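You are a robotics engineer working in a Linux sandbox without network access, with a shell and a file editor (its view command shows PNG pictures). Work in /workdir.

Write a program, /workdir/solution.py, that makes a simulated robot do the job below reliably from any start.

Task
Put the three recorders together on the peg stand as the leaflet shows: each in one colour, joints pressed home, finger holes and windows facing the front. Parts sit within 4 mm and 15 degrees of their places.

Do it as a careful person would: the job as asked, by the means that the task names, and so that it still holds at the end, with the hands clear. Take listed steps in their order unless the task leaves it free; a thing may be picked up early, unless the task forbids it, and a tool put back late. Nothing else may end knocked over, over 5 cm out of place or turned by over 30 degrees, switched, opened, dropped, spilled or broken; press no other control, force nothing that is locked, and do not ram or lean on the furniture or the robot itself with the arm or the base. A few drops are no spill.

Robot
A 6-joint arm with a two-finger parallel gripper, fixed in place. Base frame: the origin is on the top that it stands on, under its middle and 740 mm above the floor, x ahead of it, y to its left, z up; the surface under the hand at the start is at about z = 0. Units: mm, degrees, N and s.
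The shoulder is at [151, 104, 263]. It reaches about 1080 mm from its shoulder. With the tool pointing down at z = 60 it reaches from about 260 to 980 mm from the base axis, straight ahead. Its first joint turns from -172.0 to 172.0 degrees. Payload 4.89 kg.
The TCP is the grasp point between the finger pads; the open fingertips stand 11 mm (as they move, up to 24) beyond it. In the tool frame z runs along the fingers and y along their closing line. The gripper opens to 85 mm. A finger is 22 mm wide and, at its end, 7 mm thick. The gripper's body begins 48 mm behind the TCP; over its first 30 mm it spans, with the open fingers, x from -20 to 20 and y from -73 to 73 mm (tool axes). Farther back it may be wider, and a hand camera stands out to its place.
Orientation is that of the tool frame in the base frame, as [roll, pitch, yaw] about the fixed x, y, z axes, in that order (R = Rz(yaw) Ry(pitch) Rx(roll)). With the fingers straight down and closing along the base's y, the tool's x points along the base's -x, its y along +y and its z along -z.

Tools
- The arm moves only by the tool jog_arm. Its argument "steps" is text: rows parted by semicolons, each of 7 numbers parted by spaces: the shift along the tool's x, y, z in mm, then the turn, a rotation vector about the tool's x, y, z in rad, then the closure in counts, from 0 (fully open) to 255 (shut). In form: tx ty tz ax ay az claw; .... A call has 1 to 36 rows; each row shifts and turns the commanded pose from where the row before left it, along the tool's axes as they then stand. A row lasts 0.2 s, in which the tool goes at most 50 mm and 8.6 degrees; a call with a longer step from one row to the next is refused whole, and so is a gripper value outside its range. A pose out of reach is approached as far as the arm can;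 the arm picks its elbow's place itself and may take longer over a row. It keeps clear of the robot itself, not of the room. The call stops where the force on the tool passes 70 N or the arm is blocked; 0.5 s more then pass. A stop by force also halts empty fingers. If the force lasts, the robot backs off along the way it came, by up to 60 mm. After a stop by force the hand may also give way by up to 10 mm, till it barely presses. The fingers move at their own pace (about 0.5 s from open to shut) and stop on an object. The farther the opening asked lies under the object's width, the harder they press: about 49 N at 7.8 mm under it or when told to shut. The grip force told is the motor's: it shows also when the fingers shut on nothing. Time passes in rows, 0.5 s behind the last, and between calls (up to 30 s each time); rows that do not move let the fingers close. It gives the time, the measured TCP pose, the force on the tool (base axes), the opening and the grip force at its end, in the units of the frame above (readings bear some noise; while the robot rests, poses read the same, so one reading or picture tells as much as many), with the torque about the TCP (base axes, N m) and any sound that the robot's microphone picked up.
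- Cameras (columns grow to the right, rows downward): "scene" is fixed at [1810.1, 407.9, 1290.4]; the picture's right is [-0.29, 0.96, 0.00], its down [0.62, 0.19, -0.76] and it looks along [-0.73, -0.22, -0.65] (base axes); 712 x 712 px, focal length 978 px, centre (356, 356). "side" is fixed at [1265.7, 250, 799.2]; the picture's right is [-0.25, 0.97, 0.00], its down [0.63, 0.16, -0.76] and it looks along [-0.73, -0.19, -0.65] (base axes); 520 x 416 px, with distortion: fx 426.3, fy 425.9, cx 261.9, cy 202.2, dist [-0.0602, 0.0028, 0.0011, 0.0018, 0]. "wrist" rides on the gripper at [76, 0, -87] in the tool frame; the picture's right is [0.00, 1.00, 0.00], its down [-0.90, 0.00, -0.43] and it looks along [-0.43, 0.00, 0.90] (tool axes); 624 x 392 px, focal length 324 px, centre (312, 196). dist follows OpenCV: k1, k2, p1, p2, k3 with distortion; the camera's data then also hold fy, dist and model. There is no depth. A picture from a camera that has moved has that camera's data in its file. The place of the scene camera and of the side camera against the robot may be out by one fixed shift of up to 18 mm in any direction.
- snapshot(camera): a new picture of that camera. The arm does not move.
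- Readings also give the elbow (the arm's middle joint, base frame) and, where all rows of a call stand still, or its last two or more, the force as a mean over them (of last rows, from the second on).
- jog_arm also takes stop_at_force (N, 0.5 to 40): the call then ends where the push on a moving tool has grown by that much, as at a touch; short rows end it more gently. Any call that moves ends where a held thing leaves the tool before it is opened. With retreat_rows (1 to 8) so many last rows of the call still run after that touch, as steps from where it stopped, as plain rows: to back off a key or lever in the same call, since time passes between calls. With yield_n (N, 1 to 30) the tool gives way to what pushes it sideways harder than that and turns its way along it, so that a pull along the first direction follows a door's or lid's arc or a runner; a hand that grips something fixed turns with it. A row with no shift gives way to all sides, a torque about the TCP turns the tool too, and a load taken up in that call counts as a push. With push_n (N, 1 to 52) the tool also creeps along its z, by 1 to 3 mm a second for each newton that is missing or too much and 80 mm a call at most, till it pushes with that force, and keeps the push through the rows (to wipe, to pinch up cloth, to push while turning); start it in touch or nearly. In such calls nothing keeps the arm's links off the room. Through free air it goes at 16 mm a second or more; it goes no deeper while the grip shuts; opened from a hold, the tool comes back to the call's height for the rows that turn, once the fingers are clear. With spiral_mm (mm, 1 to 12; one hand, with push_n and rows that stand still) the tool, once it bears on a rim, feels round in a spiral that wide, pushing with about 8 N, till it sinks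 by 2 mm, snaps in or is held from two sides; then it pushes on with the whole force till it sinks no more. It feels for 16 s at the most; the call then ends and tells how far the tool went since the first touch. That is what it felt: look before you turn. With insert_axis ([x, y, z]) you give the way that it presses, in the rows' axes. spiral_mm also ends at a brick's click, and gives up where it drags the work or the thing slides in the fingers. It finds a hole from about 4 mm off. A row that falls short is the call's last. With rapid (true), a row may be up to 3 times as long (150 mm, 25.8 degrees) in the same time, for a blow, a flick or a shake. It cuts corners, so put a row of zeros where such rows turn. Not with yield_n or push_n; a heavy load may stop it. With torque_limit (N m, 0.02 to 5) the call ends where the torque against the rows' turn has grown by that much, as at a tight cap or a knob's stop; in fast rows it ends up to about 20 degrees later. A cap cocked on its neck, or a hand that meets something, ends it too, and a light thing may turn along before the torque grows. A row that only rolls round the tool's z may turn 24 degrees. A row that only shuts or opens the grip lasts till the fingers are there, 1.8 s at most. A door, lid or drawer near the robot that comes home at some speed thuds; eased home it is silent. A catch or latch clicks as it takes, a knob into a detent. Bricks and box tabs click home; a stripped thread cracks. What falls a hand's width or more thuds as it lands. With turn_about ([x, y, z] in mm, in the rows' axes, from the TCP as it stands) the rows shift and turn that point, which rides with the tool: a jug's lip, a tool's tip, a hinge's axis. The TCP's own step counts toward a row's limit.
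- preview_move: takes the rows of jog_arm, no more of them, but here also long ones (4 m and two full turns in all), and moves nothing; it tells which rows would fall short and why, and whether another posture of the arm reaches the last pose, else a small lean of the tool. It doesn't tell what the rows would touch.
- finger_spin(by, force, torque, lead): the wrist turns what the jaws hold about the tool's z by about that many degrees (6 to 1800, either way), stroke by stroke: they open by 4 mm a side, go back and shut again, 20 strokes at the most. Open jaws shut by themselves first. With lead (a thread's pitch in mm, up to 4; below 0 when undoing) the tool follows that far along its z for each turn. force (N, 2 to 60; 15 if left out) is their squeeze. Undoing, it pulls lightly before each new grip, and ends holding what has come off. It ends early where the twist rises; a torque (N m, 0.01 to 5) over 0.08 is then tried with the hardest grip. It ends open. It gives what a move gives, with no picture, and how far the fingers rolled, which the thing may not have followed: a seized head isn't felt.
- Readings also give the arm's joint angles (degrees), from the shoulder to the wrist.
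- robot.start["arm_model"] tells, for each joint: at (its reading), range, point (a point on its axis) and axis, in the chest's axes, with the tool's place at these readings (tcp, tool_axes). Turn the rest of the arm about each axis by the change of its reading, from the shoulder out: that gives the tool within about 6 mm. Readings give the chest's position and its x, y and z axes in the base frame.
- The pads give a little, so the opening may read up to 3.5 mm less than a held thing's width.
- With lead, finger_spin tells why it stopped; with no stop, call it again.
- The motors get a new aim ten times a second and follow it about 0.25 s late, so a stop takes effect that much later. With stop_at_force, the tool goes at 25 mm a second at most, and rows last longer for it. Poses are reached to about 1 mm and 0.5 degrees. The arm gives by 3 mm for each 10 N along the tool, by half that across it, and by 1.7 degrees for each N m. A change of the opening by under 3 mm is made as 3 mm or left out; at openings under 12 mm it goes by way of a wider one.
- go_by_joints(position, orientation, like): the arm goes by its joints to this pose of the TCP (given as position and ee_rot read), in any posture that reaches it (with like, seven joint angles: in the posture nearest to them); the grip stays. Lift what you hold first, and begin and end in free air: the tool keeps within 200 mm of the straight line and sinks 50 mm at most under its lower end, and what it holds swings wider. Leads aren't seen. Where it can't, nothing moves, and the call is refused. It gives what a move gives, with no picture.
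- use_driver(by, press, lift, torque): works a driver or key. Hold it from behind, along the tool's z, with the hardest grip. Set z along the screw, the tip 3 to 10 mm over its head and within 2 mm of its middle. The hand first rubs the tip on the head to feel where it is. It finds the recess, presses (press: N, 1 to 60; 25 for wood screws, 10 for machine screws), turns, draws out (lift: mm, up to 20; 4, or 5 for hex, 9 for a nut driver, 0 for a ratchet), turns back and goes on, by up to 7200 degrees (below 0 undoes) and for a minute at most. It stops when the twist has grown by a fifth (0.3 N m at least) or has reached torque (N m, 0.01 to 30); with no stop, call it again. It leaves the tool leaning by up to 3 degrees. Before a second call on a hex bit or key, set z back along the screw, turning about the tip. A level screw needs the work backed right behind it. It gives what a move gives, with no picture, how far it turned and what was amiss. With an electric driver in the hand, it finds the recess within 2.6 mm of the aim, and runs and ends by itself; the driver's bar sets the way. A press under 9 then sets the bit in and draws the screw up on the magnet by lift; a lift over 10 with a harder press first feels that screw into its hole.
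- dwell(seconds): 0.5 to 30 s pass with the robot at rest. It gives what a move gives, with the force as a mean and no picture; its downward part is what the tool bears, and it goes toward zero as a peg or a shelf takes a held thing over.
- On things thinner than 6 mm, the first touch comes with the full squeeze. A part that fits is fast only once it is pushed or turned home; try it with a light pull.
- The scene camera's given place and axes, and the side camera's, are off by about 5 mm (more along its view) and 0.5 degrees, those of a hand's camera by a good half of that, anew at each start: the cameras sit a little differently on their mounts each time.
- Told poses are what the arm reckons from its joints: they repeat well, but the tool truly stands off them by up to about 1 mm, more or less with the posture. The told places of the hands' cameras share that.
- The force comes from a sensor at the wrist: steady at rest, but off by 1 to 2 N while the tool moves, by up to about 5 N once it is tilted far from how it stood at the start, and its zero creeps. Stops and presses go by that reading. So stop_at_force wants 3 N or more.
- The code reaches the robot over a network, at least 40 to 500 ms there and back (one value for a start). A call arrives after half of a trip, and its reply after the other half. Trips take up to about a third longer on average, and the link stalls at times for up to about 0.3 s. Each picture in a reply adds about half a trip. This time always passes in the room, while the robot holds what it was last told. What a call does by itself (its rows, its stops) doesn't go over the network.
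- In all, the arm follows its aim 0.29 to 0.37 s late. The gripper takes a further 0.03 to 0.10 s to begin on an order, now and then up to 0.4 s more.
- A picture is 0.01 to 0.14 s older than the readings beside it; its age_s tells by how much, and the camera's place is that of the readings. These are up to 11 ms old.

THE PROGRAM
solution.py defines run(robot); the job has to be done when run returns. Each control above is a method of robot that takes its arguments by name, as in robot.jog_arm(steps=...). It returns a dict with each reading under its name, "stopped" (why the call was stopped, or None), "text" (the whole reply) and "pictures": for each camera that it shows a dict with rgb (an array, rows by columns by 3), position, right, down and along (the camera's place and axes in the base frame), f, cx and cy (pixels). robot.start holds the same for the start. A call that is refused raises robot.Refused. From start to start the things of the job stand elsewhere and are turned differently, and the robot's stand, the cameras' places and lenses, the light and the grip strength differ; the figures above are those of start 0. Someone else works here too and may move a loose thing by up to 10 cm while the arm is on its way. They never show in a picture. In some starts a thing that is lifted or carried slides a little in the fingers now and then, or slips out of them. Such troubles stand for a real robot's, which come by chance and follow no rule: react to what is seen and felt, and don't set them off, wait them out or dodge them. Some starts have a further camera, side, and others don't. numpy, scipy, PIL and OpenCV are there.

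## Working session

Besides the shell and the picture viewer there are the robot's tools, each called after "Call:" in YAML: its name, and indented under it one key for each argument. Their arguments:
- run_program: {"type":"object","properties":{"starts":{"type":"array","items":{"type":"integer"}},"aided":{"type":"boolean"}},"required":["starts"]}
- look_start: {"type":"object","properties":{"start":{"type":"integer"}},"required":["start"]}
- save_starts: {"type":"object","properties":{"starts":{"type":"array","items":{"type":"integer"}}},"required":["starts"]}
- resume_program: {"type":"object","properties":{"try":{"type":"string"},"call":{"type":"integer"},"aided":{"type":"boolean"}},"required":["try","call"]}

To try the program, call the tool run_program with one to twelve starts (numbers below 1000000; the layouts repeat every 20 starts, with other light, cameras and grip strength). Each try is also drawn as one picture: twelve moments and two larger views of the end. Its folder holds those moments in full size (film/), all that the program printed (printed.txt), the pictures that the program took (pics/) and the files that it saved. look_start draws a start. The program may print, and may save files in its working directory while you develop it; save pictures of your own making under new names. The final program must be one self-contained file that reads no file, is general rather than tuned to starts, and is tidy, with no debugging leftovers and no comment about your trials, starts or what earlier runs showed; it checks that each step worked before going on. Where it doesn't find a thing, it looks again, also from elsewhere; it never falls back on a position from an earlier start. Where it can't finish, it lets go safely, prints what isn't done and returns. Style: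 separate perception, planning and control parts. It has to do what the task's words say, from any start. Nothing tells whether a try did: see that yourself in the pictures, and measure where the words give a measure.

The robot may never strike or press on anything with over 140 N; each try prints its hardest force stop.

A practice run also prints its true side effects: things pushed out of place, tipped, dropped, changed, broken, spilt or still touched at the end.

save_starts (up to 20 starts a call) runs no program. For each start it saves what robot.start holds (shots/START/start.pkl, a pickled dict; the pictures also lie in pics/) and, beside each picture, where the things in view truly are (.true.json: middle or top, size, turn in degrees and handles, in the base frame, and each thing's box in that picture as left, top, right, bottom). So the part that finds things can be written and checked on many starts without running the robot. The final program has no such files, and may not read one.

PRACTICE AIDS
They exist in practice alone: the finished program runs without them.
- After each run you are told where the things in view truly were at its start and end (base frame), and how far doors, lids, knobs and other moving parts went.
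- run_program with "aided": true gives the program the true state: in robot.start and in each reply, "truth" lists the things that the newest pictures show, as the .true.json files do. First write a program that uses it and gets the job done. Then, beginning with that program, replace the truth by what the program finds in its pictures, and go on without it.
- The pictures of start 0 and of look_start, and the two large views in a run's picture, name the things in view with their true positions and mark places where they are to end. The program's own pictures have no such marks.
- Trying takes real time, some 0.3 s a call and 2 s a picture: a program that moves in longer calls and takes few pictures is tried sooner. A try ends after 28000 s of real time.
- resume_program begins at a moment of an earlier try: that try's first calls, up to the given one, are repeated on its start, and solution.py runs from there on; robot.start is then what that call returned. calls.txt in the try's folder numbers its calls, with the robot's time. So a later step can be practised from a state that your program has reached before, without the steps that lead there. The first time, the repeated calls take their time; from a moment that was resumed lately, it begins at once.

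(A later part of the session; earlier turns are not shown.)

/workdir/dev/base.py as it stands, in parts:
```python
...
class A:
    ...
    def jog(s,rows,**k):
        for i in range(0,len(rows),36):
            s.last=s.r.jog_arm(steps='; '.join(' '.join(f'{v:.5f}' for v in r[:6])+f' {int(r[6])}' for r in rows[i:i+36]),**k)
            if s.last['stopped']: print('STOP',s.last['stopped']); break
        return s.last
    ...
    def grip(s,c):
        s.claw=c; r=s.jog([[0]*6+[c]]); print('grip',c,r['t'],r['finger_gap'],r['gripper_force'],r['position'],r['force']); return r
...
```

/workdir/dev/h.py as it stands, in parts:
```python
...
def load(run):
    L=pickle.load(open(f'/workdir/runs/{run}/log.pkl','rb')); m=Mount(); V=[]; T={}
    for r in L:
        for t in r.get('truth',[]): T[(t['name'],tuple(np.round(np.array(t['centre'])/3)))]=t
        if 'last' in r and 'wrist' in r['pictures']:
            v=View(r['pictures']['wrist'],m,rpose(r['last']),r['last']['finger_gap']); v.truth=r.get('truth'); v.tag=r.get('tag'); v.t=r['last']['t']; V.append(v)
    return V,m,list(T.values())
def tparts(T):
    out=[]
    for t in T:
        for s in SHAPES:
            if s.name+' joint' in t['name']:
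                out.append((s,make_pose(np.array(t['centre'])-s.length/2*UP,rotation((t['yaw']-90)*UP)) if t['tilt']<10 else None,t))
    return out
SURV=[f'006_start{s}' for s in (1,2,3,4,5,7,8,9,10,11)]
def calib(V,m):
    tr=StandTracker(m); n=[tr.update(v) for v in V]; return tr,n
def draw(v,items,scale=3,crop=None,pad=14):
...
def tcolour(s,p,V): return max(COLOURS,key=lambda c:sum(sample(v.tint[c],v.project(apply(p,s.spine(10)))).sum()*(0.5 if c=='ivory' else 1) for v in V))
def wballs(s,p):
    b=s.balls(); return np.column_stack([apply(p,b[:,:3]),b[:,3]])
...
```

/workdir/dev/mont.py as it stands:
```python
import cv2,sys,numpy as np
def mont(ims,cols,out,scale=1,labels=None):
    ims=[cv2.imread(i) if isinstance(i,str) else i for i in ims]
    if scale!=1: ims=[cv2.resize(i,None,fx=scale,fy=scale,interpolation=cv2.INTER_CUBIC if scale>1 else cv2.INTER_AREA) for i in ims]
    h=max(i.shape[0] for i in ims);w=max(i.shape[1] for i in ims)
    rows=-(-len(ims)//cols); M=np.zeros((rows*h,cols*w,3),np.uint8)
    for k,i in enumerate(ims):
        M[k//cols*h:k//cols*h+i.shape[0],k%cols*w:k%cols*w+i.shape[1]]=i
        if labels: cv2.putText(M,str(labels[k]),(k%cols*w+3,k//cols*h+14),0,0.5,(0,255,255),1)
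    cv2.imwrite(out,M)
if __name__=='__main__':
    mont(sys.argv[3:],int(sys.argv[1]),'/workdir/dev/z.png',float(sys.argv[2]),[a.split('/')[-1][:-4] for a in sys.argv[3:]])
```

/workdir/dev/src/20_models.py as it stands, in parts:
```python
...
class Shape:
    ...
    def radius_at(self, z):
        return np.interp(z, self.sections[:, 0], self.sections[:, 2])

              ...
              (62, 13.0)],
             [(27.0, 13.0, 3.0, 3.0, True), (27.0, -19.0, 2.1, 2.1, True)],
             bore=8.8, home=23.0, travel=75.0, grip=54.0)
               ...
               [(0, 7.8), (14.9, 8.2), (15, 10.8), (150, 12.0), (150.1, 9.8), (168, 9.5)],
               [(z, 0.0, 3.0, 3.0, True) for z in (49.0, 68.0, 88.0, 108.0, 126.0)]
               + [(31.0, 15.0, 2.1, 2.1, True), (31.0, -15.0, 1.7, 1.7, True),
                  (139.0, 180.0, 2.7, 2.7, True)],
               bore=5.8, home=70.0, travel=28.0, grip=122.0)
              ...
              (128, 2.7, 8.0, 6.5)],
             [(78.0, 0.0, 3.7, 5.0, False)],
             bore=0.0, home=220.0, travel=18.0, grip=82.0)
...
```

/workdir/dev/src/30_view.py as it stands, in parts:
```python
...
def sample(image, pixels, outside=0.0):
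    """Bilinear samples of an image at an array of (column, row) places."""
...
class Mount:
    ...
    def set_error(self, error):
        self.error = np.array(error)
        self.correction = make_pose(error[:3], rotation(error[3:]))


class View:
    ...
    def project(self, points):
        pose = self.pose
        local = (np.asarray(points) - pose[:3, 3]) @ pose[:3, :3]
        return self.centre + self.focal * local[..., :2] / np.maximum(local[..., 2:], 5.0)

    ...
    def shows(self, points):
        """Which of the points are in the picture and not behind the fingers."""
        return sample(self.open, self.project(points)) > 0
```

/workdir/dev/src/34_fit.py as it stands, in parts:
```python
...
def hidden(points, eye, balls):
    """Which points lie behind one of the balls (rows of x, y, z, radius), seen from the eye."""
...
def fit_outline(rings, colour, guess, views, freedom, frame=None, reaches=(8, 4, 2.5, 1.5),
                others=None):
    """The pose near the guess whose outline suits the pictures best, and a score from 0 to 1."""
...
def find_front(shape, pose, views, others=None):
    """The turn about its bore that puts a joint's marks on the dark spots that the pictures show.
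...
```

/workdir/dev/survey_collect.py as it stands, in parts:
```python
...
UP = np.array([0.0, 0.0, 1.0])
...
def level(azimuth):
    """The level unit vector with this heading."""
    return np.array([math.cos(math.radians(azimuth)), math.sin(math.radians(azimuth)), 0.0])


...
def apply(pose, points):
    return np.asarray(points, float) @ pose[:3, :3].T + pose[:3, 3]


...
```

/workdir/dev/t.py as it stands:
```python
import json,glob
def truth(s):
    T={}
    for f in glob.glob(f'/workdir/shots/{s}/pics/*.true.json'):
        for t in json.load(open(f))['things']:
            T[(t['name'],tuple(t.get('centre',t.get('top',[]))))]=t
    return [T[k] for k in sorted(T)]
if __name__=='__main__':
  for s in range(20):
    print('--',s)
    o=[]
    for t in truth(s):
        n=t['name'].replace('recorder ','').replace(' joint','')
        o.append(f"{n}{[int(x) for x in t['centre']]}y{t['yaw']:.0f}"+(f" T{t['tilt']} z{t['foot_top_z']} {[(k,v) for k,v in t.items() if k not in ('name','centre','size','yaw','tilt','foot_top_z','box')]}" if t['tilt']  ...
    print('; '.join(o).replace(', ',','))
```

```bash
cd /workdir && rm -f dev/z.png && cat > dev/a.py <<'E'
exec(open('/workdir/dev/h.py').read())
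V,m,T=load('004_start0'); tr,n=calib(V[:14],m); print(m.error,n)
V5,m5,T5=load('005_start0'); m5.set_error(m.error)
ims=[];lab=[]
for name,VV,idx in (('4',V,[14,16,17,18,19]),('5',V5,[1,2,3,7,8,13,14])):
  for i in idx:
    v=VV[i]; items=[]
    for s,p,t in tparts(v.truth):
        if p is not None and np.linalg.norm(p[:2,3]-v.tool[:2,3])<150:
            c=tcolour(s,p,[v]); a,sc=fit_outline(s.rings,c,p,[v],np.array([2,2,1,.5,.5,1.]),reaches=(3,2,1.5)); items.append((s.rings,a))
            f=find_front(s,a,[v])
            print(name,i,s.name,c,a[:3,3]-p[:3,3],round(sc,2),None if f is None else round(f,1))
    ims.append(draw(v,items,1)); lab.append(f'{name}-{i}')
mont(ims,3,'dev/z.png',1,lab)
E
python dev/a.py
```

```text
[ 0.59  1.51 -0.34  0.34  0.31  0.02] [3, 2, 3, 3, 3, 2, 2, 2, 3, 1, 1, 2, 2, 1]
4 14 foot ivory [-0.07 -0.1   0.47] 0.96 5.5
4 14 foot blue [0.67 0.18 0.54] 0.96 None
4 14 head red [-0.08  0.06  0.19] 0.77 None
4 14 middle blue [ 0.21 -1.6   0.15] 0.95 None
4 16 foot blue [-0.06  0.3   0.13] 0.91 None
4 16 head red [0.09 0.07 0.27] 0.92 -1.7
4 16 middle red [ 0.11 -0.33  0.01] 0.0 0.6
4 17 foot blue [0.03 0.52 0.02] 0.89 6.7
4 17 head red [ 0.63 -0.16  0.55] 0.89 -1.0
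4 17 middle blue [-0.64 -0.37  0.19] 0.88 -0.7
4 18 foot ivory [-0.18  0.02  0.18] 0.97 1.0
4 18 foot blue [0.53 0.34 0.01] 0.83 None
4 18 middle blue [ 1.04 -1.48 -0.01] 0.08 None
4 18 head red [0.28 0.15 0.89] 0.87 None
4 18 middle blue [-0.14 -0.47  0.11] 0.97 2.8
4 19 foot ivory [0. 0. 0.] 0.0 None
4 19 foot blue [0.38 0.24 0.18] 0.9 None
4 19 middle blue [-0.23  0.42 -0.01] 0.03 None
4 19 head red [0.23 0.3  1.07] 0.91 0.7
4 19 middle red [ 0.11 -0.23  0.  ] 0.03 None
5 1 foot ivory [0.29 0.15 0.22] 1.0 None
5 1 foot blue [-0.07 -0.16  0.31] 0.87 None
5 1 head red [0.41 1.   0.09] 0.95 None
5 1 middle blue [-0.11 -0.49  0.03] 0.4 None
5 2 foot ivory [0.31 0.08 0.2 ] 1.0 None
5 2 foot blue [-0.07 -0.24  0.24] 0.87 None
5 2 head red [0.43 0.95 0.06] 0.96 None
5 2 middle blue [-0.17 -0.65  0.03] 0.39 None
5 3 foot blue [ 0.44 -0.22  0.17] 0.83 None
5 7 foot red [0. 0. 0.] 0.0 None
5 7 middle red [ 0.2  -0.11 -0.01] 0.96 None
5 7 head red [0.15 0.49 0.2 ] 0.91 None
5 7 middle blue [ 0.2  -0.21 -0.04] 0.88 None
5 8 foot red [0. 0. 0.] 0.0 None
5 8 middle red [-0.02 -0.05 -0.  ] 0.95 None
5 8 head red [-0.09  0.52  0.18] 0.86 None
5 8 middle blue [0.48 0.11 0.  ] 0.57 None
5 13 foot red [-0.33  0.46 -0.01] 0.95 None
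5 13 middle ivory [0.31 0.52 0.07] 0.95 1.8
5 13 head ivory [0.01 0.9  0.1 ] 0.98 None
5 13 head blue [0.41 0.95 0.31] 0.98 None
5 14 foot red [-0.11  0.47  0.07] 0.94 None
5 14 middle ivory [0.37 0.48 0.03] 0.97 2.4
5 14 head ivory [-0.27  0.68  0.03] 0.67 66.3
5 14 head blue [ 0.12  0.78 -0.85] 0.66 None
```

View /workdir/dev/z.png

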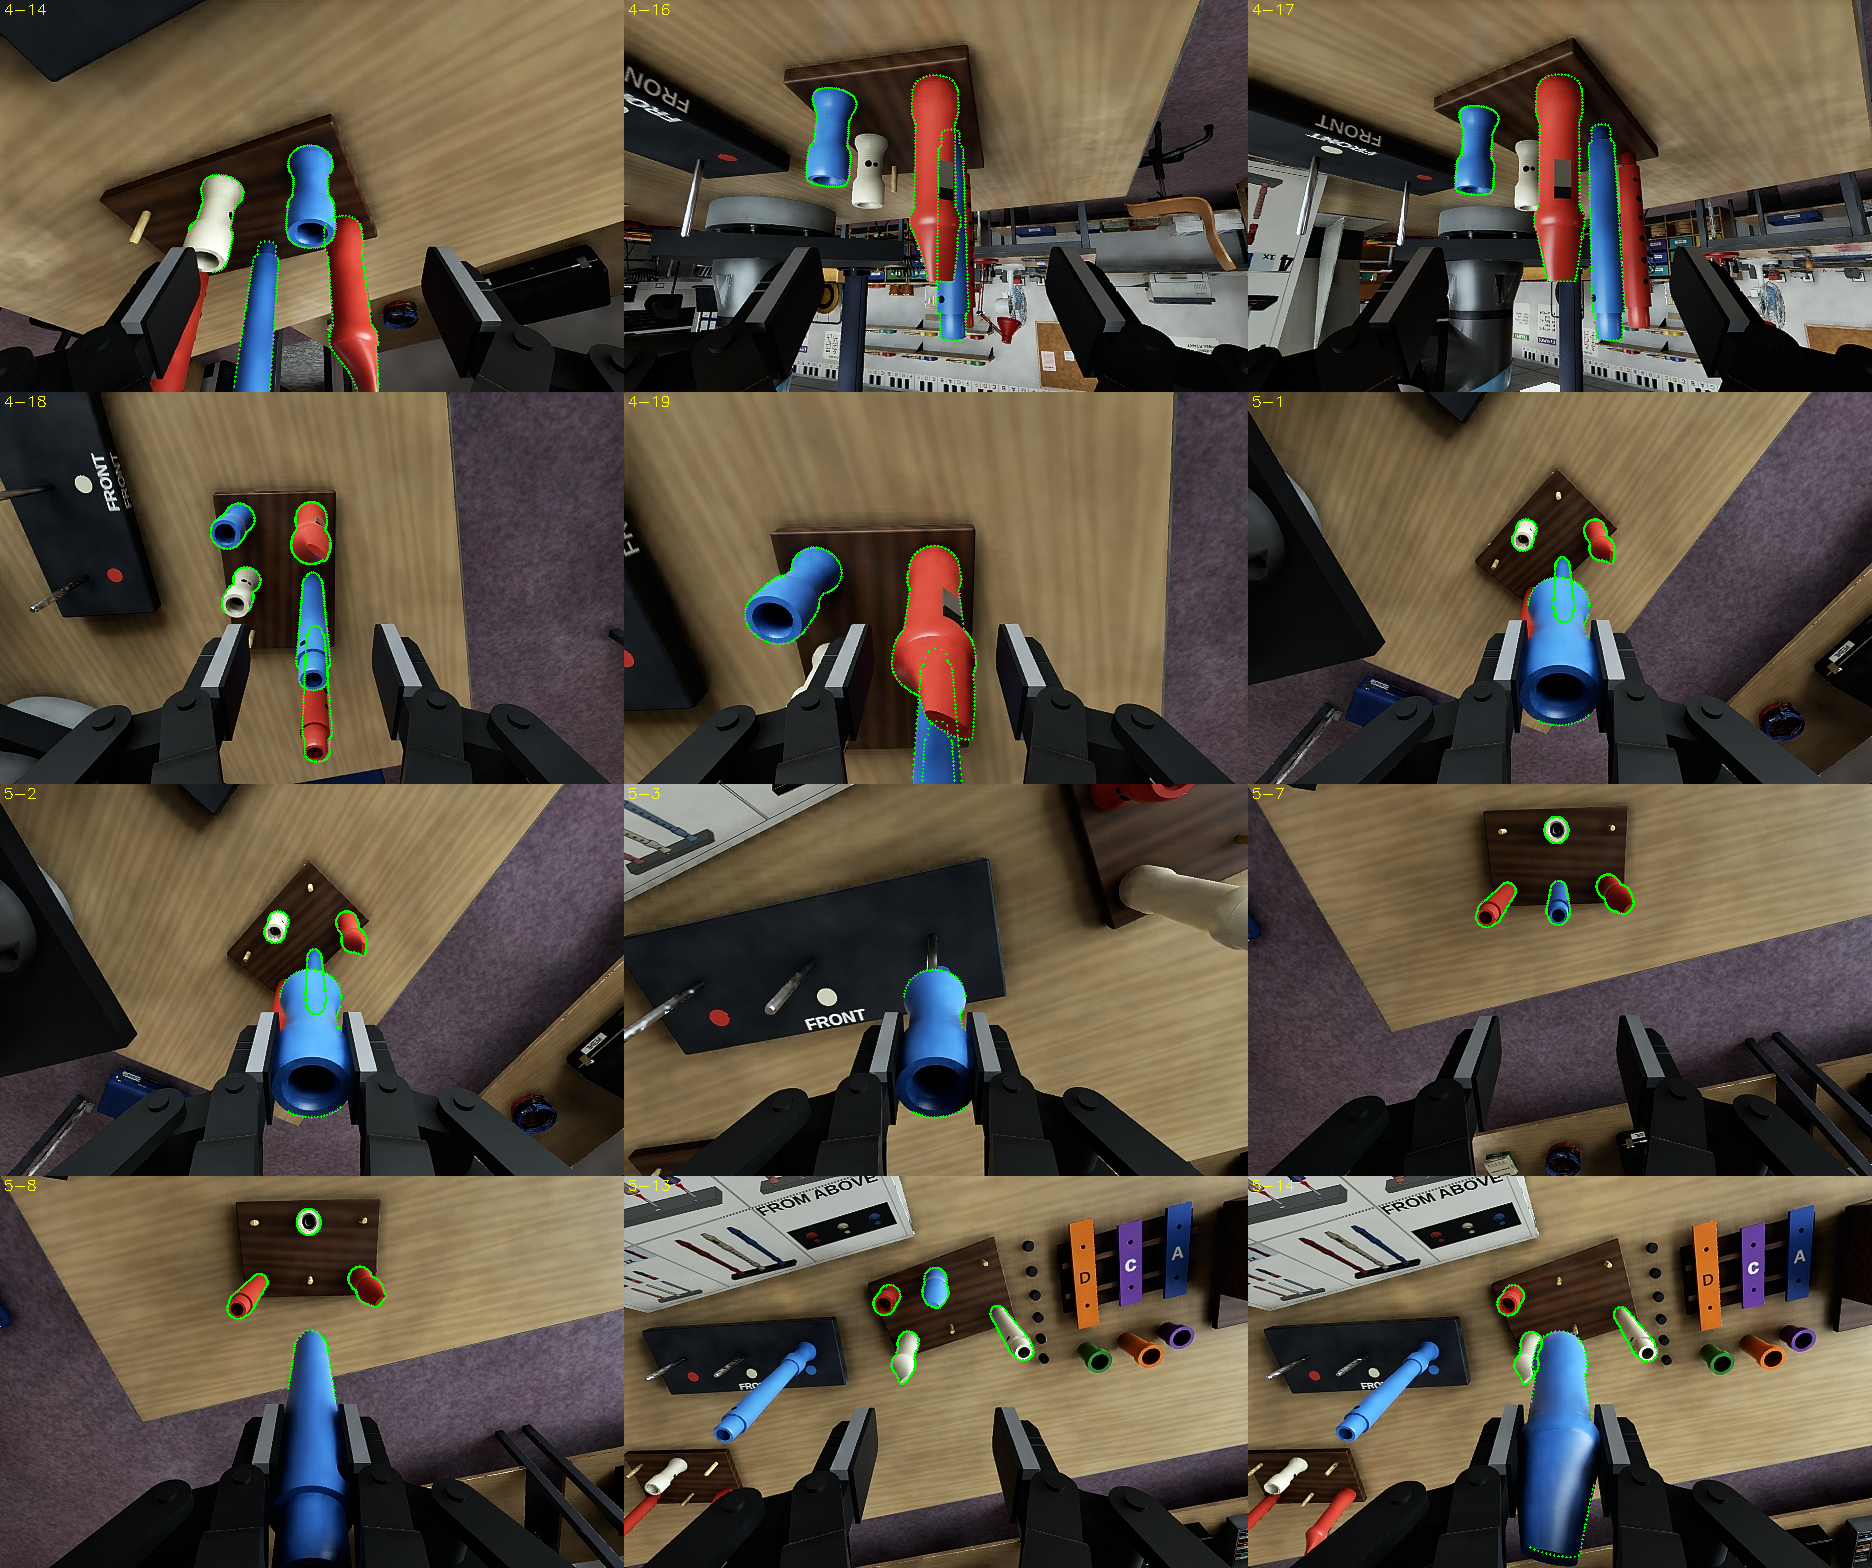

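```bash
cd /workdir && rm -f dev/z.png && cat > dev/a.py <<'E'
exec(open('/workdir/dev/h.py').read())
acc={s.name:[0,0] for s in SHAPES}
ang=np.arange(-60,240,1.0)
for run in ['004_start0']+SURV:
    V,m,T=load(run); 
    if run[:3]=='004': V=V[:20]; T=list({(t['name'],tuple(t['centre'])):t for v in V for t in v.truth}.values())
    tr,n=calib(V,m)
    P=[(s,p,tcolour(s,p,V)) for s,p,t in tparts(T) if p is not None]
    for i,(s,p,c) in enumerate(P):
        oth=np.vstack([wballs(a,b) for j,(a,b,_) in enumerate(P) if j!=i])
        a,sa=fit_outline(s.rings,c,p,V,np.array([20,20,.2,.2,.2,.01]),others=oth)
        z=np.arange(0,s.length,0.25); nr=np.array([level(x) for x in ang])
        for v in V:
            b,sb=fit_outline(s.rings,c,a,[v],np.array([.5,.5,.2,.2,.2,.01]),others=oth,reaches=(2,))
            if sb<0.6: continue
            S=apply(b,s.radius_at(z)[:,None,None]*nr+z[:,None,None]*UP); ray=v.position-S; d=np.linalg.norm(ray,axis=2)
            f=np.sum(ray*(nr@b[:3,:3].T),2)/d
            w=np.clip(f-0.3,0,1)**2*(300/d)**3*v.shows(S)
            w[w>0]*=~hidden(S[w>0],v.position,oth)
            if w.sum()<1: continue
            L=sample(v.rgb,v.project(S)).max(2).astype(float); L/=np.median(L[w>0])
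            acc[s.name][0]+=w*L; acc[s.name][1]+=w
ims=[]
for s in SHAPES:
    I=np.clip(acc[s.name][0]/(acc[s.name][1]+1e-9)*200,0,255).astype(np.uint8); I=cv2.cvtColor(cv2.resize(I,None,fx=1.5,fy=1.5),cv2.COLOR_GRAY2BGR)
    for h,an,tall,wide,_ in s.marks:
        cv2.ellipse(I,(int((an+60)*1.5),int(h*6)),(int(np.degrees(wide/s.radius_at(h))*1.5),int(tall*6)),0,0,360,(0,0,255),1)
    for zz in range(0,int(s.length),10): cv2.putText(I,f'_{zz}',(0,zz*6),0,.4,(0,255,0))
    ims.append(I)
pickle.dump(acc,open('dev/acc.pkl','wb'))
mont(ims,3,'dev/z.png',1)
E
time python dev/a.py
```

```text
real	1m9.718s
user	1m36.930s
sys	0m11.488s
```

View /workdir/dev/z.png

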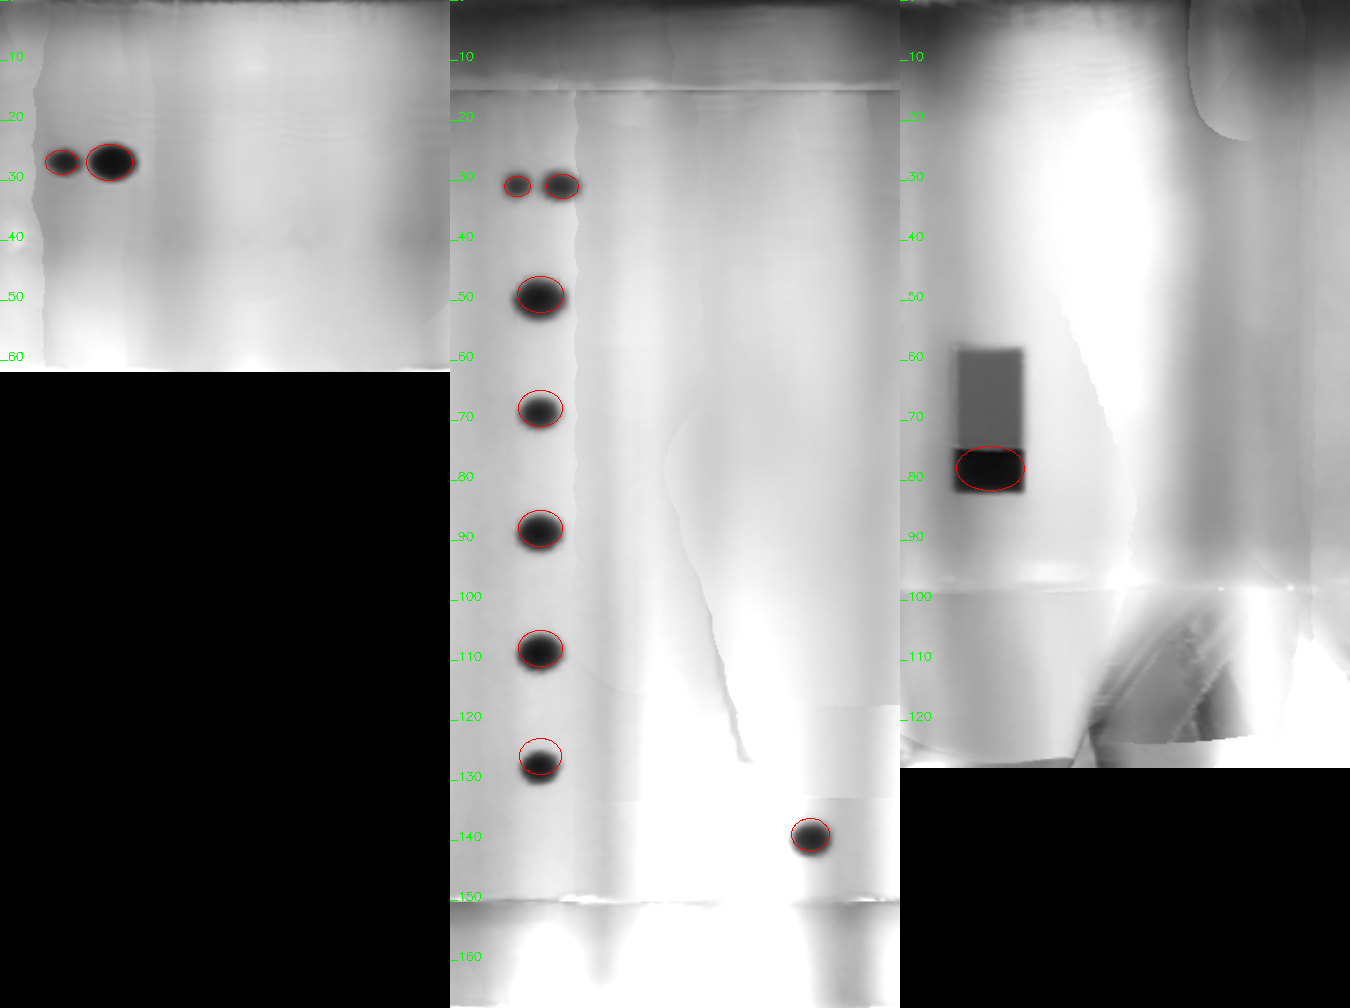

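```bash
cd /workdir && python - <<'E'
s=open('dev/src/20_models.py').read()
s=s.replace("[(27.0, 13.0, 3.0, 3.0, True), (27.0, -19.0, 2.1, 2.1, True)]","[(27.0, 14.5, 3.1, 3.1, True), (27.0, -18.5, 2.2, 2.2, True)]")
s=s.replace("for z in (49.0, 68.0, 88.0, 108.0, 126.0)]","for z in (49.5, 68.6, 88.5, 108.5, 127.6)]")
s=s.replace("(139.0, 180.0, 2.7, 2.7, True)","(139.5, 180.0, 2.7, 2.7, True)")
s=s.replace("[(78.0, 0.0, 3.7, 5.0, False)]","[(78.4, 0.0, 3.6, 5.0, False)]")
open('dev/src/20_models.py','w').write(s)
E
grep -n "27.0\|49.5\|78.4\|139" dev/src/20_models.py; python dev/t.py | cut -c1-900
```

```text
55:             [(27.0, 14.5, 3.1, 3.1, True), (27.0, -18.5, 2.2, 2.2, True)],
59:               [(z, 0.0, 3.0, 3.0, True) for z in (49.5, 68.6, 88.5, 108.5, 127.6)]
61:                  (139.5, 180.0, 2.7, 2.7, True)],
67:             [(78.4, 0.0, 3.6, 5.0, False)],
-- 0
drying board[425,-148,21]y31; foot[406,-116,43]y91; foot[465,-80,43]y-4; foot[607,361,43]y-16; head[504,-143,76]y81; head[652,414,76]y9; head[663,313,76]y74; middle[384,-216,96]y61; middle[444,-179,96]y-24; middle[754,419,96]y94; peg stand[459,165,49]y33
-- 1
drying board[493,-109,21]y106; leaflet[145,-375,133]y89; pin cap[345,40,7]y90; pin cap[380,40,7]y90; pin cap[415,40,7]y90; pin cap[450,40,7]y90; foot[344,-737,43]y148; foot[347,-667,43]y53; foot[477,-186,43]y41; head[421,-669,76]y138; head[458,-119,76]y66; head[549,-147,26]y-109 T87 z[4.0,48.0] []; middle[416,-809,96]y118; middle[418,-739,96]y33; middle[510,-31,96]y151; peg stand[412,-408,49]y47
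-- 2
leaflet[136,-365,133]y89; foot[337,-709,43]y150; foot[337,-639,43]y55; foot[521,-152,43]y-7; head[411,-640,76]y140; head[456,9,16]y128 T90 z[-1.0,32.0] []; head[552,-168,26]y167 T87 z[4.0,49.0] []; middle[411,-780,96]y120; middle[411,-710,96]y35; middle[658,-73,96]y103; peg stand[353,-352,49]y-85
-- 3
foot[336,-95,43]y119; foot[372,-35,43]y24; foot[619,310,43]y-147; head[435,-73,76]y109; head[649,225,15]y-120 T90 z[-4.0,34.0] []; head[661,376,76]y3; middle[364,-193,96]y89; middle[400,-133,96]y4; middle[762,370,96]y88; peg stand[563,130,49]y153
-- 4
drying board[421,-209,21]y97; pin cap[445,40,7]y90; pin cap[480,40,7]y90; pin cap[515,40,7]y90; pin cap[550,40,7]y90; pin cap[585,40,7]y90; foot[392,-696,43]y149; foot[393,-626,43]y54; foot[393,-283,43]y32; head[385,-213,76]y57; head[465,-257,26]y15 T87 z[8.0,45.0] []; head[467,-628,76]y139; middle[449,-135,96]y142; middle[464,-768,96]y119; middle[466,-698,96]y34; peg stand[537,-413,49]y8
-- 5
drying board[458,-178,21]y22; foot[443,-164,43]y-47; foot[509,-117,43]y-13; foot[773,124,43]y3; head[537,-185,76]y72; head[799,189,76]y28; head[842,117,28]y105 T90 z[12.0,43.0] []; middle[408,-238,96]y52; middle[473,-212,96]y-33; middle[893,227,96]y113; peg stand[513,175,49]y45
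-- 6
drying board[797,320,21]y56; leaflet[313,270,133]y46; patch chart[123,457,170]y-135; foot[481,-113,43]y108; foot[528,-61,43]y13; foot[718,302,43]y-179; head[582,-111,76]y98; head[766,341,76]y16; head[788,242,76]y81; middle[488,-215,96]y78; middle[535,-163,96]y-7; middle[867,357,96]y101; peg stand[538,161,49]y26
-- 7
leaflet[470,319,133]y48; patch chart[194,386,170]y-135; foot[375,-142,43]y116; foot[414,-84,43]y21; foot[793,228,43]y-47; head[475,-126,76]y106; head[795,160,25]y-45 T93 z[3.0,47.0] []; head[859,250,76]y-22; middle[396,-242,96]y86; middle[436,-184,96]y1; middle[949,202,96]y63; peg stand[617,78,49]y-39
-- 8
drying board[590,342,21]y42; leaflet[311,348,133]y42; pin cap[672,445,7]y45; pin cap[697,421,7]y45; pin cap[721,396,7]y45; pin cap[746,371,7]y45; foot[370,-161,43]y79; foot[436,-138,43]y-16; foot[513,323,43]y-23; head[463,-184,26]y-112 T87 z[4.0,48.0] []; head[562,268,76]y67; head[565,370,76]y2; middle[327,-253,96]y49; middle[394,-231,96]y-36; middle[666,362,96]y87; peg stand[445,68,49]y128
-- 9
drying board[742,252,21]y69; leaflet[300,291,133]y36; pin cap[742,445,7]y45; pin cap[767,421,7]y45; pin cap[792,396,7]y45; pin cap[817,371,7]y45; foot[455,-118,43]y77; foot[522,-98,43]y-18; foot[682,199,43]y4; head[564,-169,25]y161 T90 z[6.0,44.0] []; head[708,265,76]y29; head[838,115,16]y145 T90 z[-3.0,34.0] []; middle[409,-209,96]y47; middle[476,-189,96]y-38; middle[802,304,96]y114; peg stand[435,115,49]y50
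-- 10
leaflet[185,-392,133]y93; patch chart[-36,-490,170]y-90; foot[431,-742,43]y151; foot[431,-672,43]y56; foot[431,-161,43]y28; head[296,-118,16]y-168 T90 z[-2.0,33.0] []; head[505,-671,76]y141; head[589,-156,16]y178 T90 z[-2.0,33.0] []; middle[497,-17,96]y138; middle[505,-741,96]y36; middle[506,-811,96]y121; peg stand[423,-397,49]y113
-- 11
drying board[432,251,21]y123; leaflet[326,-193,133]y130; foot[439,172,43]y58; foot[770,-149,43]y67; foot[785,-218,43]y162; head[401,231,76]y83; head[500,230,26]y-99 T87 z[4.0,48.0] []; head[842,-133,76]y152; middle[424,330,96]y168; middle[857,-202,96]y47; middle[872,-270,96]y132; peg stand[563,-51,49]y176
-- 12
leaflet[512,365,133]y40; patch chart[194,386,170]y-135; foot[371,-135,43]y127; foot[399,-70,43]y32; foot[727,279,43]y-19; head[551,-155,16]y139 T90 z[-1.0,32.0] []; head[776,329,76]y6; head[780,227,76]y71; middle[411,-228,96]y97; middle[438,-164,96]y12; middle[878,328,96]y91; peg stand[629,94,49]y3
-- 13
leaflet[358,211,133]y44; patch chart[194,386,170]y-135; foot[371,-44,43]y93; foot[429,-5,43]y-2; foot[768,195,43]y-25; head[470,-67,76]y83; head[816,138,76]y65; head[822,240,76]y0; middle[353,-144,96]y63; middle[411,-106,96]y-22; middle[923,228,96]y85; peg stand[673,72,49]y146
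-- 14
drying board[376,-131,21]y20; foot[364,-97,43]y80; foot[430,-73,43]y-15; foot[672,279,43]y-77; head[455,-142,76]y70; head[699,226,76]y61; head[726,320,27]y154 T90 z[9.0,45.0] []; middle[323,-190,96]y50; middle[389,-166,96]y-35; middle[812,309,96]y81; peg stand[547,107,49]y170
-- 15
drying board[563,-148,21]y94; leaflet[144,-454,133]y94; foot[375,-660,43]y5; foot[376,-571,43]y48; foot[530,-220,43]y29; head[449,-580,76]y133; head[526,-150,76]y54; head[604,-215,76]y119; middle[433,-719,96]y113; middle[441,-650,96]y28; middle[595,-75,96]y139; peg stand[484,-403,49]y-174
-- 16
leaflet[152,-459,133]y87; patch bay[-245,-440,50]y-90; patch chart[-86,-440,170]y-90; foot[353,-690,43]y69; foot[405,-621,43]y28; foot[563,-225,43]y22; head[471,-655,76]y113; head[566,-155,76]y47; head[637,-228,76]y112; middle[407,-780,96]y93; middle[439,-718,96]y8; middle[643,-88,96]y132; peg stand[358,-353,49]y80
-- 17
drying board[415,-154,21]y82; leaflet[399,339,133]y48; foot[361,-141,43]y-143; foot[389,-79,43]y47; foot[791,106,43]y-10; head[462,-90,76]y132; head[831,163,76]y15; head[852,64,76]y80; middle[442,-228,96]y112; middle[452,-159,96]y27; middle[932,179,96]y100; peg stand[533,170,49]y32
-- 18
drying board[503,-51,21]y56; foot[472,-30,43]y116; foot[512,28,43]y21; foot[675,362,43]y-32; head[573,-13,76]y106; head[715,300,76]y58; head[734,400,76]y-7; middle[495,-129,96]y86; middle[534,-71,96]y1; middle[833,376,96]y78; peg stand[440,227,49]y52
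-- 19
drying board[796,242,21]y45; leaflet[422,230,133]y45; patch chart[231,361,170]y-135; foot[562,-192,43]y110; foot[607,-138,43]y15; foot[720,219,43]y-20; head[664,-186,76]y100; head[770,268,76]y5; head[781,141,25]y-102 T90 z[6.0,44.0] []; middle[574,-293,96]y80; middle[619,-239,96]y-5; middle[871,266,96]y90; peg stand[612,26,49]y134
```

```bash
cd /workdir && cut -c1-200 runs/005_start0/calls.txt | tail -42; cat dev/base.py; tail -22 runs/005_start0/printed.txt | cut -c1-260
```

```text
57 75.2 s jog_arm
58 76.2 s dwell
59 76.3 s snapshot
60 77.3 s jog_arm
61 78.2 s jog_arm
62 79.1 s jog_arm
63 80.0 s jog_arm
64 80.9 s jog_arm
65 81.8 s jog_arm
66 83.3 s jog_arm
67 83.4 s snapshot
68 85.1 s jog_arm
69 87.4 s jog_arm
70 87.5 s snapshot
71 90.2 s jog_arm
72 91.1 s jog_arm
73 92.8 s jog_arm
74 94.3 s jog_arm
75 96.4 s jog_arm
76 96.5 s snapshot
77 98.3 s jog_arm
78 99.4 s jog_arm
79 100.3 s jog_arm
80 101.2 s jog_arm
81 101.3 s snapshot
82 103.6 s jog_arm
83 103.7 s snapshot
84 105.7 s jog_arm
85 107.5 s jog_arm
86 109.5 s jog_arm
87 111.3 s jog_arm
88 113.2 s jog_arm
89 115.1 s jog_arm
90 117.0 s jog_arm
91 118.9 s jog_arm
92 120.8 s jog_arm
93 122.7 s jog_arm
94 124.6 s jog_arm
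95 125.7 s jog_arm
96 127.0 s jog_arm
97 127.1 s snapshot
98 127.2 s snapshot
import numpy as np, pickle, time, math
from scipy.spatial.transform import Rotation as Rot
def pose(r):
    return np.array(r['position'],float), Rot.from_euler('xyz',r['ee_rot'],degrees=True).as_matrix()
def down(az,tilt=0):
    # az: direction of tool x (camera side); tilt>0: tool z leans toward -x (the way the camera looks)
    a=np.radians(az); x=np.array([np.cos(a),np.sin(a),0]); z=np.array([0,0,-1.]); R=np.c_[x,np.cross(z,x),z]
    return R@Rot.from_rotvec([0,-np.radians(tilt),0]).as_matrix()
class A:
    def __init__(s,robot):
        s.r=robot; s.last=robot.start; s.claw=0; s.log=[]
    def rows(s,p0,R0,p1,R1,step=45,ang=8.0):
        rv=Rot.from_matrix(R0.T@R1).as_rotvec()
        n=max(1,math.ceil(np.linalg.norm(p1-p0)/step),math.ceil(np.degrees(np.linalg.norm(rv))/ang))
        out=[];R=R0
        for i in range(n):
            out.append(list(R.T@(p1-p0)/n)+list(rv/n)+[s.claw]); R=R@Rot.from_rotvec(rv/n).as_matrix()
        return out
    def jog(s,rows,**k):
        for i in range(0,len(rows),36):
            s.last=s.r.jog_arm(steps='; '.join(' '.join(f'{v:.5f}' for v in r[:6])+f' {int(r[6])}' for r in rows[i:i+36]),**k)
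            if s.last['stopped']: print('STOP',s.last['stopped']); break
        return s.last
    def go(s,p,R=None,step=45,ang=8,still=0,**k):
        p0,R0=pose(s.last)
        if R is None:R=R0
        r=s.jog(s.rows(p0,R0,np.array(p,float),R,step,ang)+[[0]*6+[s.claw]]*still,**k)
        p1,R1=pose(r)
        print('go t',r['t'],'p',r['position'],'err',np.round(p1-p,1),round(np.degrees(Rot.from_matrix(R1.T@R).magnitude()),2),'F',r['force'],'gap',r['finger_gap'],{k:v for k,v in r.items() if k not in STD})
        return r
    def grip(s,c):
        s.claw=c; r=s.jog([[0]*6+[c]]); print('grip',c,r['t'],r['finger_gap'],r['gripper_force'],r['position'],r['force']); return r
    def snap(s,cam='wrist',tag=''):
        r=s.r.snapshot(camera=cam); r=dict(r); r['tag']=tag; r['last']={k:v for k,v in s.last.items() if k!='pictures'}; s.log.append(r); return r
    def look(s,target,az,elev,dist,tag=''):
        # camera at azimuth az from the target, elevation elev
        R=down(az,64.5-elev); e=np.radians(elev);a=np.radians(az)
        c=np.array(target)+dist*np.array([np.cos(a)*np.cos(e),np.sin(a)*np.cos(e),np.sin(e)])
        s.go(c-R@[76,0,-87],R); return s.snap(tag=tag)
    def save(s): pickle.dump(s.log,open('log.pkl','wb'))
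def find(r,name,xy,pr=True):
    T=[t for t in r['truth'] if name in t['name']]
    t=min(T,key=lambda t:np.hypot(*(np.array(t['centre'][:2])-xy[:2])))
    if pr: print('   T',t['name'][9:],t['centre'],t['yaw'],t['tilt'],t['foot_top_z'])
    return t
def cl(g): return int(round((85.2-g)*3))
STD={'stopped','text','t','position','ee_rot','force','ft_torque','finger_gap','gripper_force','joint angles','elbow',"joints allow a turn about the tool's z of",'chest position','chest axes','truth','pictures'}
def show(r,tag=''): print(tag,r['t'],r['position'],r['ee_rot'],'F',r['force'],'M',r['ft_torque'],r['finger_gap'],r['stopped'],{k:v for k,v in r.items() if k not in STD})
push12 109.5 [535.0, 223.6, 327.9] [180.0, -0.2, 143.2] F [-0.4, -0.8, 11.4] M [-0.02, 0.06, -0.01] 30.4 None {'mean force': [-0.39, -0.94, 10.42]}
   T head joint [534.0, 224.0, 294.0] 33.0 1 [230.0, 358.0]
push16 111.3 [534.4, 223.9, 323.0] [179.8, 0.2, 143.6] F [-0.3, -0.5, 14.4] M [-0.01, 0.0, 0.03] 30.4 None {'mean force': [-0.28, -0.57, 11.52]}
   T head joint [534.0, 224.0, 290.0] 33.0 1 [225.0, 354.0]
push20 113.2 [535.0, 224.1, 322.3] [179.7, 0.2, 143.6] F [-0.7, -0.6, 20.7] M [-0.01, 0.0, 0.01] 30.4 None {'mean force': [-0.53, -0.61, 18.64]}
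   T head joint [535.0, 225.0, 289.0] 33.0 1 [225.0, 353.0]
push25 115.1 [535.4, 223.9, 321.8] [179.6, 0.3, 143.6] F [-0.8, -0.6, 24.7] M [0.03, 0.0, 0.01] 30.4 None {'mean force': [-0.7, -0.64, 23.72]}
   T head joint [535.0, 225.0, 288.0] 33.0 1 [224.0, 353.0]
push30 117.0 [535.2, 224.2, 321.1] [179.5, 0.4, 143.6] F [-0.7, -1.1, 29.8] M [0.07, 0.01, 0.01] 30.4 None {'mean force': [-0.86, -0.71, 28.17]}
   T head joint [535.0, 225.0, 288.0] 33.0 0 [224.0, 352.0]
push36 118.9 [536.1, 223.9, 316.2] [179.7, 0.5, 143.4] F [-0.9, -0.7, 33.9] M [-0.08, 0.06, -0.08] 30.0 None {'mean force': [-0.78, -0.59, 31.17], 'heard': 'snap'}
   T head joint [535.0, 224.0, 284.0] 35.0 0 [220.0, 348.0]
push42 120.8 [536.4, 224.1, 309.5] [179.6, 0.5, 143.4] F [-0.5, -0.3, 35.5] M [-0.15, 0.14, -0.09] 29.5 None {'mean force': [-0.67, -0.58, 35.97]}
   T head joint [536.0, 224.0, 284.0] 36.0 1 [220.0, 348.0]
push48 122.7 [536.7, 224.3, 300.3] [179.4, 0.6, 143.5] F [-0.5, -0.2, 43.5] M [-0.05, 0.07, -0.01] 30.8 None {'mean force': [-0.69, -0.31, 39.25]}
   T head joint [536.0, 224.0, 284.0] 37.0 1 [220.0, 348.0]
ease 124.6 [534.2, 224.2, 301.1] [179.5, 0.2, 143.6] F [0.9, 0.5, 0.6] M [0.15, -0.26, 0.03] 30.0 None {'mean force': [0.84, 0.23, 9.35]}
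grip 112 125.7 48.4 0.1 [534.2, 224.2, 301.0] [0.1, -0.3, 0.5]
go t 127.0 p [534.0, 224.1, 420.0] err [0.1 0.1 0. ] 0.21 F [0.0, -0.4, -0.4] gap 48.4 {}
   T head joint [533.0, 224.0, 284.0] 38.0 0 [220.0, 348.0]
   T middle joint [533.0, 223.0, 154.0] 45.0 0 [70.0, 238.0]
   T foot joint [533.0, 223.0, 54.0] 45.0 0 [23.0, 85.0]
```

```bash
cd /workdir && sed -e 's/None//; s/ joint//; s/{.mean force.: \[[^]]*\]}//' runs/005_start0/printed.txt | cut -c1-150 | grep -v "^go" | paste -sd' ' | sed 's/ \(push\|ease\|grip\|down\|step\)/\n\1/g' | cut -c1-230 | head -70
```

```text
zero 0.9 [535.7, -237.0, 334.9] [-179.9, 0.0, 180.0] F [-0.2, 0.2, 0.0] M [-0.03, -0.02, 0.0] 85.2   zero 1.8 [535.7, -237.0, 334.9] [-179.9, 0.0, 180.0] F [0.0, 0.1, 0.0] M [-0.01, 0.01, 0.0] 85.2   zero 2.7 [535.7, -237.0, 334.9
grip 255 17.4 27.1 48.7 [465.4, -79.5, 65.7] [0.0, 0.2, 1.0]    T foot [464.0, -81.0, 378.0] -3.0 0 [347.0, 409.0]    T peg stand [459.0, 165.0, 49.0] 33.0 0 [0.0, 98.0]    T peg stand [459.0, 165.0, 49.0] 33.0 0 [0.0, 98.0]    T 
grip 112 33.2 47.5 0.0 [533.8, 223.8, 146.9] [0.0, -0.3, 0.4]    T foot [534.0, 224.0, 124.0] 34.0 0 [93.0, 155.0]    T middle [444.0, -179.0, 96.0] -24.0 0 [12.0, 180.0]
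grip 255 43.2 23.2 48.8 [443.8, -179.1, 139.7] [0.1, 0.0, 0.5]    T middle [444.0, -179.0, 357.0] -23.0 0 [273.0, 441.0]    T middle [534.0, 224.0, 189.0] 34.0 0 [105.0, 273.0]    T foot [534.0, 224.0, 85.0] 34.0 2 [53.0, 117.0] S
push4 58.1 [532.6, 223.7, 197.7] [-179.8, -0.1, 176.3] F [0.3, -0.1, 4.7] M [0.08, -0.13, 0.01] 23.2      T middle [533.0, 223.0, 154.0] 34.0 0 [70.0, 238.0]
push8 60.0 [533.1, 223.8, 197.6] [-179.8, -0.2, 176.3] F [-0.2, -0.2, 6.9] M [0.09, -0.14, 0.01] 23.2      T middle [533.0, 224.0, 154.0] 34.0 0 [70.0, 238.0]
push12 61.9 [533.1, 223.8, 197.6] [-179.8, -0.2, 176.3] F [-0.3, -0.2, 11.7] M [0.09, -0.05, 0.02] 23.2      T middle [533.0, 223.0, 154.0] 34.0 0 [70.0, 238.0]
push16 63.8 [533.5, 224.0, 197.6] [-179.7, -0.4, 176.3] F [-1.5, -0.7, 16.3] M [0.06, 0.02, 0.02] 23.2      T middle [534.0, 224.0, 154.0] 34.0 0 [70.0, 238.0]
push20 65.7 [533.5, 224.4, 197.5] [-179.6, -0.3, 176.3] F [-1.2, -1.1, 18.4] M [-0.04, 0.06, 0.02] 23.2      T middle [534.0, 224.0, 154.0] 34.0 1 [70.0, 238.0]
push25 67.6 [534.1, 224.0, 197.4] [-179.7, -0.5, 176.3] F [-2.3, -0.6, 25.3] M [0.03, 0.27, 0.01] 23.2      T middle [534.0, 224.0, 154.0] 34.0 1 [70.0, 238.0]
push30 69.5 [534.2, 224.1, 197.1] [-179.7, -0.1, 176.2] F [-1.7, -1.2, 29.6] M [0.05, 0.07, -0.01] 23.2      T middle [534.0, 224.0, 154.0] 34.0 1 [70.0, 238.0]
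push36 71.4 [534.6, 224.4, 192.8] [-179.6, 0.1, 176.1] F [-0.7, -1.4, 31.7] M [-0.06, 0.03, -0.05] 22.8      T middle [535.0, 224.0, 154.0] 36.0 1 [70.0, 238.0]
push42 73.3 [534.5, 224.3, 192.8] [-179.7, 0.2, 176.3] F [-1.4, -1.3, 41.6] M [-0.07, 0.11, 0.01] 22.8      T middle [535.0, 224.0, 154.0] 37.0 1 [70.0, 238.0]
push48 75.2 [535.0, 224.2, 189.7] [-179.6, 0.2, 176.2] F [-3.3, -2.2, 47.3] M [-0.08, 0.16, 0.01] 22.3      T middle [535.0, 224.0, 154.0] 41.0 0 [70.0, 238.0] dwell 76.2 [535.0, 224.3, 189.7] [-179.6, 0.2, 176.3] F [-3.1, -2.3, 4
grip 112 83.3 47.2 0.0 [533.4, 224.0, 190.0] [-0.4, -0.3, 0.6]    T middle [534.0, 224.0, 154.0] 41.0 0 [70.0, 238.0]    T foot [534.0, 224.0, 54.0] 41.0 0 [23.0, 85.0]    T head [652.0, 414.0, 76.0] 9.0 0 [12.0, 140.0]
grip 255 92.8 30.4 48.3 [651.9, 413.8, 109.6] [-0.1, -0.2, 0.0]    T head [652.0, 414.0, 366.0] 10.0 1 [302.0, 430.0]    T middle [534.0, 224.0, 154.0] 41.0 0 [70.0, 238.0]    T head [533.0, 225.0, 313.0] 33.0 1 [249.0, 378.0] STO
push4 105.7 [534.9, 223.7, 329.2] [-179.9, -0.2, 143.2] F [-0.1, -0.9, 4.8] M [0.05, 0.0, -0.01] 30.4      T head [534.0, 224.0, 296.0] 33.0 1 [232.0, 360.0]
push8 107.5 [534.9, 224.0, 328.7] [180.0, -0.2, 143.2] F [-0.1, -0.7, 7.3] M [-0.03, 0.0, -0.01] 30.4      T head [534.0, 225.0, 295.0] 33.0 1 [231.0, 359.0]
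push12 109.5 [535.0, 223.6, 327.9] [180.0, -0.2, 143.2] F [-0.4, -0.8, 11.4] M [-0.02, 0.06, -0.01] 30.4      T head [534.0, 224.0, 294.0] 33.0 1 [230.0, 358.0]
push16 111.3 [534.4, 223.9, 323.0] [179.8, 0.2, 143.6] F [-0.3, -0.5, 14.4] M [-0.01, 0.0, 0.03] 30.4      T head [534.0, 224.0, 290.0] 33.0 1 [225.0, 354.0]
push20 113.2 [535.0, 224.1, 322.3] [179.7, 0.2, 143.6] F [-0.7, -0.6, 20.7] M [-0.01, 0.0, 0.01] 30.4      T head [535.0, 225.0, 289.0] 33.0 1 [225.0, 353.0]
push25 115.1 [535.4, 223.9, 321.8] [179.6, 0.3, 143.6] F [-0.8, -0.6, 24.7] M [0.03, 0.0, 0.01] 30.4      T head [535.0, 225.0, 288.0] 33.0 1 [224.0, 353.0]
push30 117.0 [535.2, 224.2, 321.1] [179.5, 0.4, 143.6] F [-0.7, -1.1, 29.8] M [0.07, 0.01, 0.01] 30.4      T head [535.0, 225.0, 288.0] 33.0 0 [224.0, 352.0]
push36 118.9 [536.1, 223.9, 316.2] [179.7, 0.5, 143.4] F [-0.9, -0.7, 33.9] M [-0.08, 0.06, -0.08] 30.0  {'mean force': [-0.78, -0.59, 31.17], 'heard'    T head [535.0, 224.0, 284.0] 35.0 0 [220.0, 348.0]
push42 120.8 [536.4, 224.1, 309.5] [179.6, 0.5, 143.4] F [-0.5, -0.3, 35.5] M [-0.15, 0.14, -0.09] 29.5      T head [536.0, 224.0, 284.0] 36.0 1 [220.0, 348.0]
push48 122.7 [536.7, 224.3, 300.3] [179.4, 0.6, 143.5] F [-0.5, -0.2, 43.5] M [-0.05, 0.07, -0.01] 30.8      T head [536.0, 224.0, 284.0] 37.0 1 [220.0, 348.0]
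ease 124.6 [534.2, 224.2, 301.1] [179.5, 0.2, 143.6] F [0.9, 0.5, 0.6] M [0.15, -0.26, 0.03] 30.0  
grip 112 125.7 48.4 0.1 [534.2, 224.2, 301.0] [0.1, -0.3, 0.5]    T head [533.0, 224.0, 284.0] 38.0 0 [220.0, 348.0]    T middle [533.0, 223.0, 154.0] 45.0 0 [70.0, 238.0]    T foot [533.0, 223.0, 54.0] 45.0 0 [23.0, 85.0]
```

```bash
cd /workdir && cat dev/base.py > solution.py && cat >> solution.py <<'E'
def run(robot):
    a=A(robot); a.claw=255
    def T(tag):
        r=a.last; s=robot.snapshot(camera='side')
        o=[f"{t['name'][9:13]}{[int(x) for x in t['centre']]}y{t['yaw']:.0f}t{t['tilt']}" for t in s['truth'] if ('joint' in t['name'] and np.hypot(t['centre'][0]-534,t['centre'][1]-224)<40) or 'stand' in t['name']]
        print(tag,r['position'][2],r['force'],r['ft_torque'][2],r.get('heard',''),r['stopped'] or '',' '.join(o))
    def rows(r,n,**k): a.jog([list(r)+[a.claw]]*n,**k)
    Z=[0]*6
    rows(Z,4,push_n=2); T('touch')
    a.grip(112); robot.dwell(seconds=2); T('open')
    a.grip(255); T('shut')
    rows([0,0,0,0,0,.1],5); T('twist'); rows([0,0,0,0,0,-.1],5); T('back')
    rows(Z,6,push_n=16); rows(Z,6,push_n=1); T('pushed')
    rows([0,0,0,0,0,.1],5); T('twist'); rows([0,0,0,0,0,-.1],5); T('back')
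    for i in range(4): rows([0,0,-2,0,0,0],2); T('pull')
    rows([0,0,2,0,0,0],12,stop_at_force=8); rows(Z,8,push_n=33);T('p33'); rows(Z,6,push_n=1); T('home')
    rows([0,0,0,0,0,.1],5); T('twist'); rows([0,0,0,0,0,-.1],5); T('back')
    for i in range(6): rows([0,0,-2,0,0,0],2); T('pull')
E
```

```text
(no output)
```

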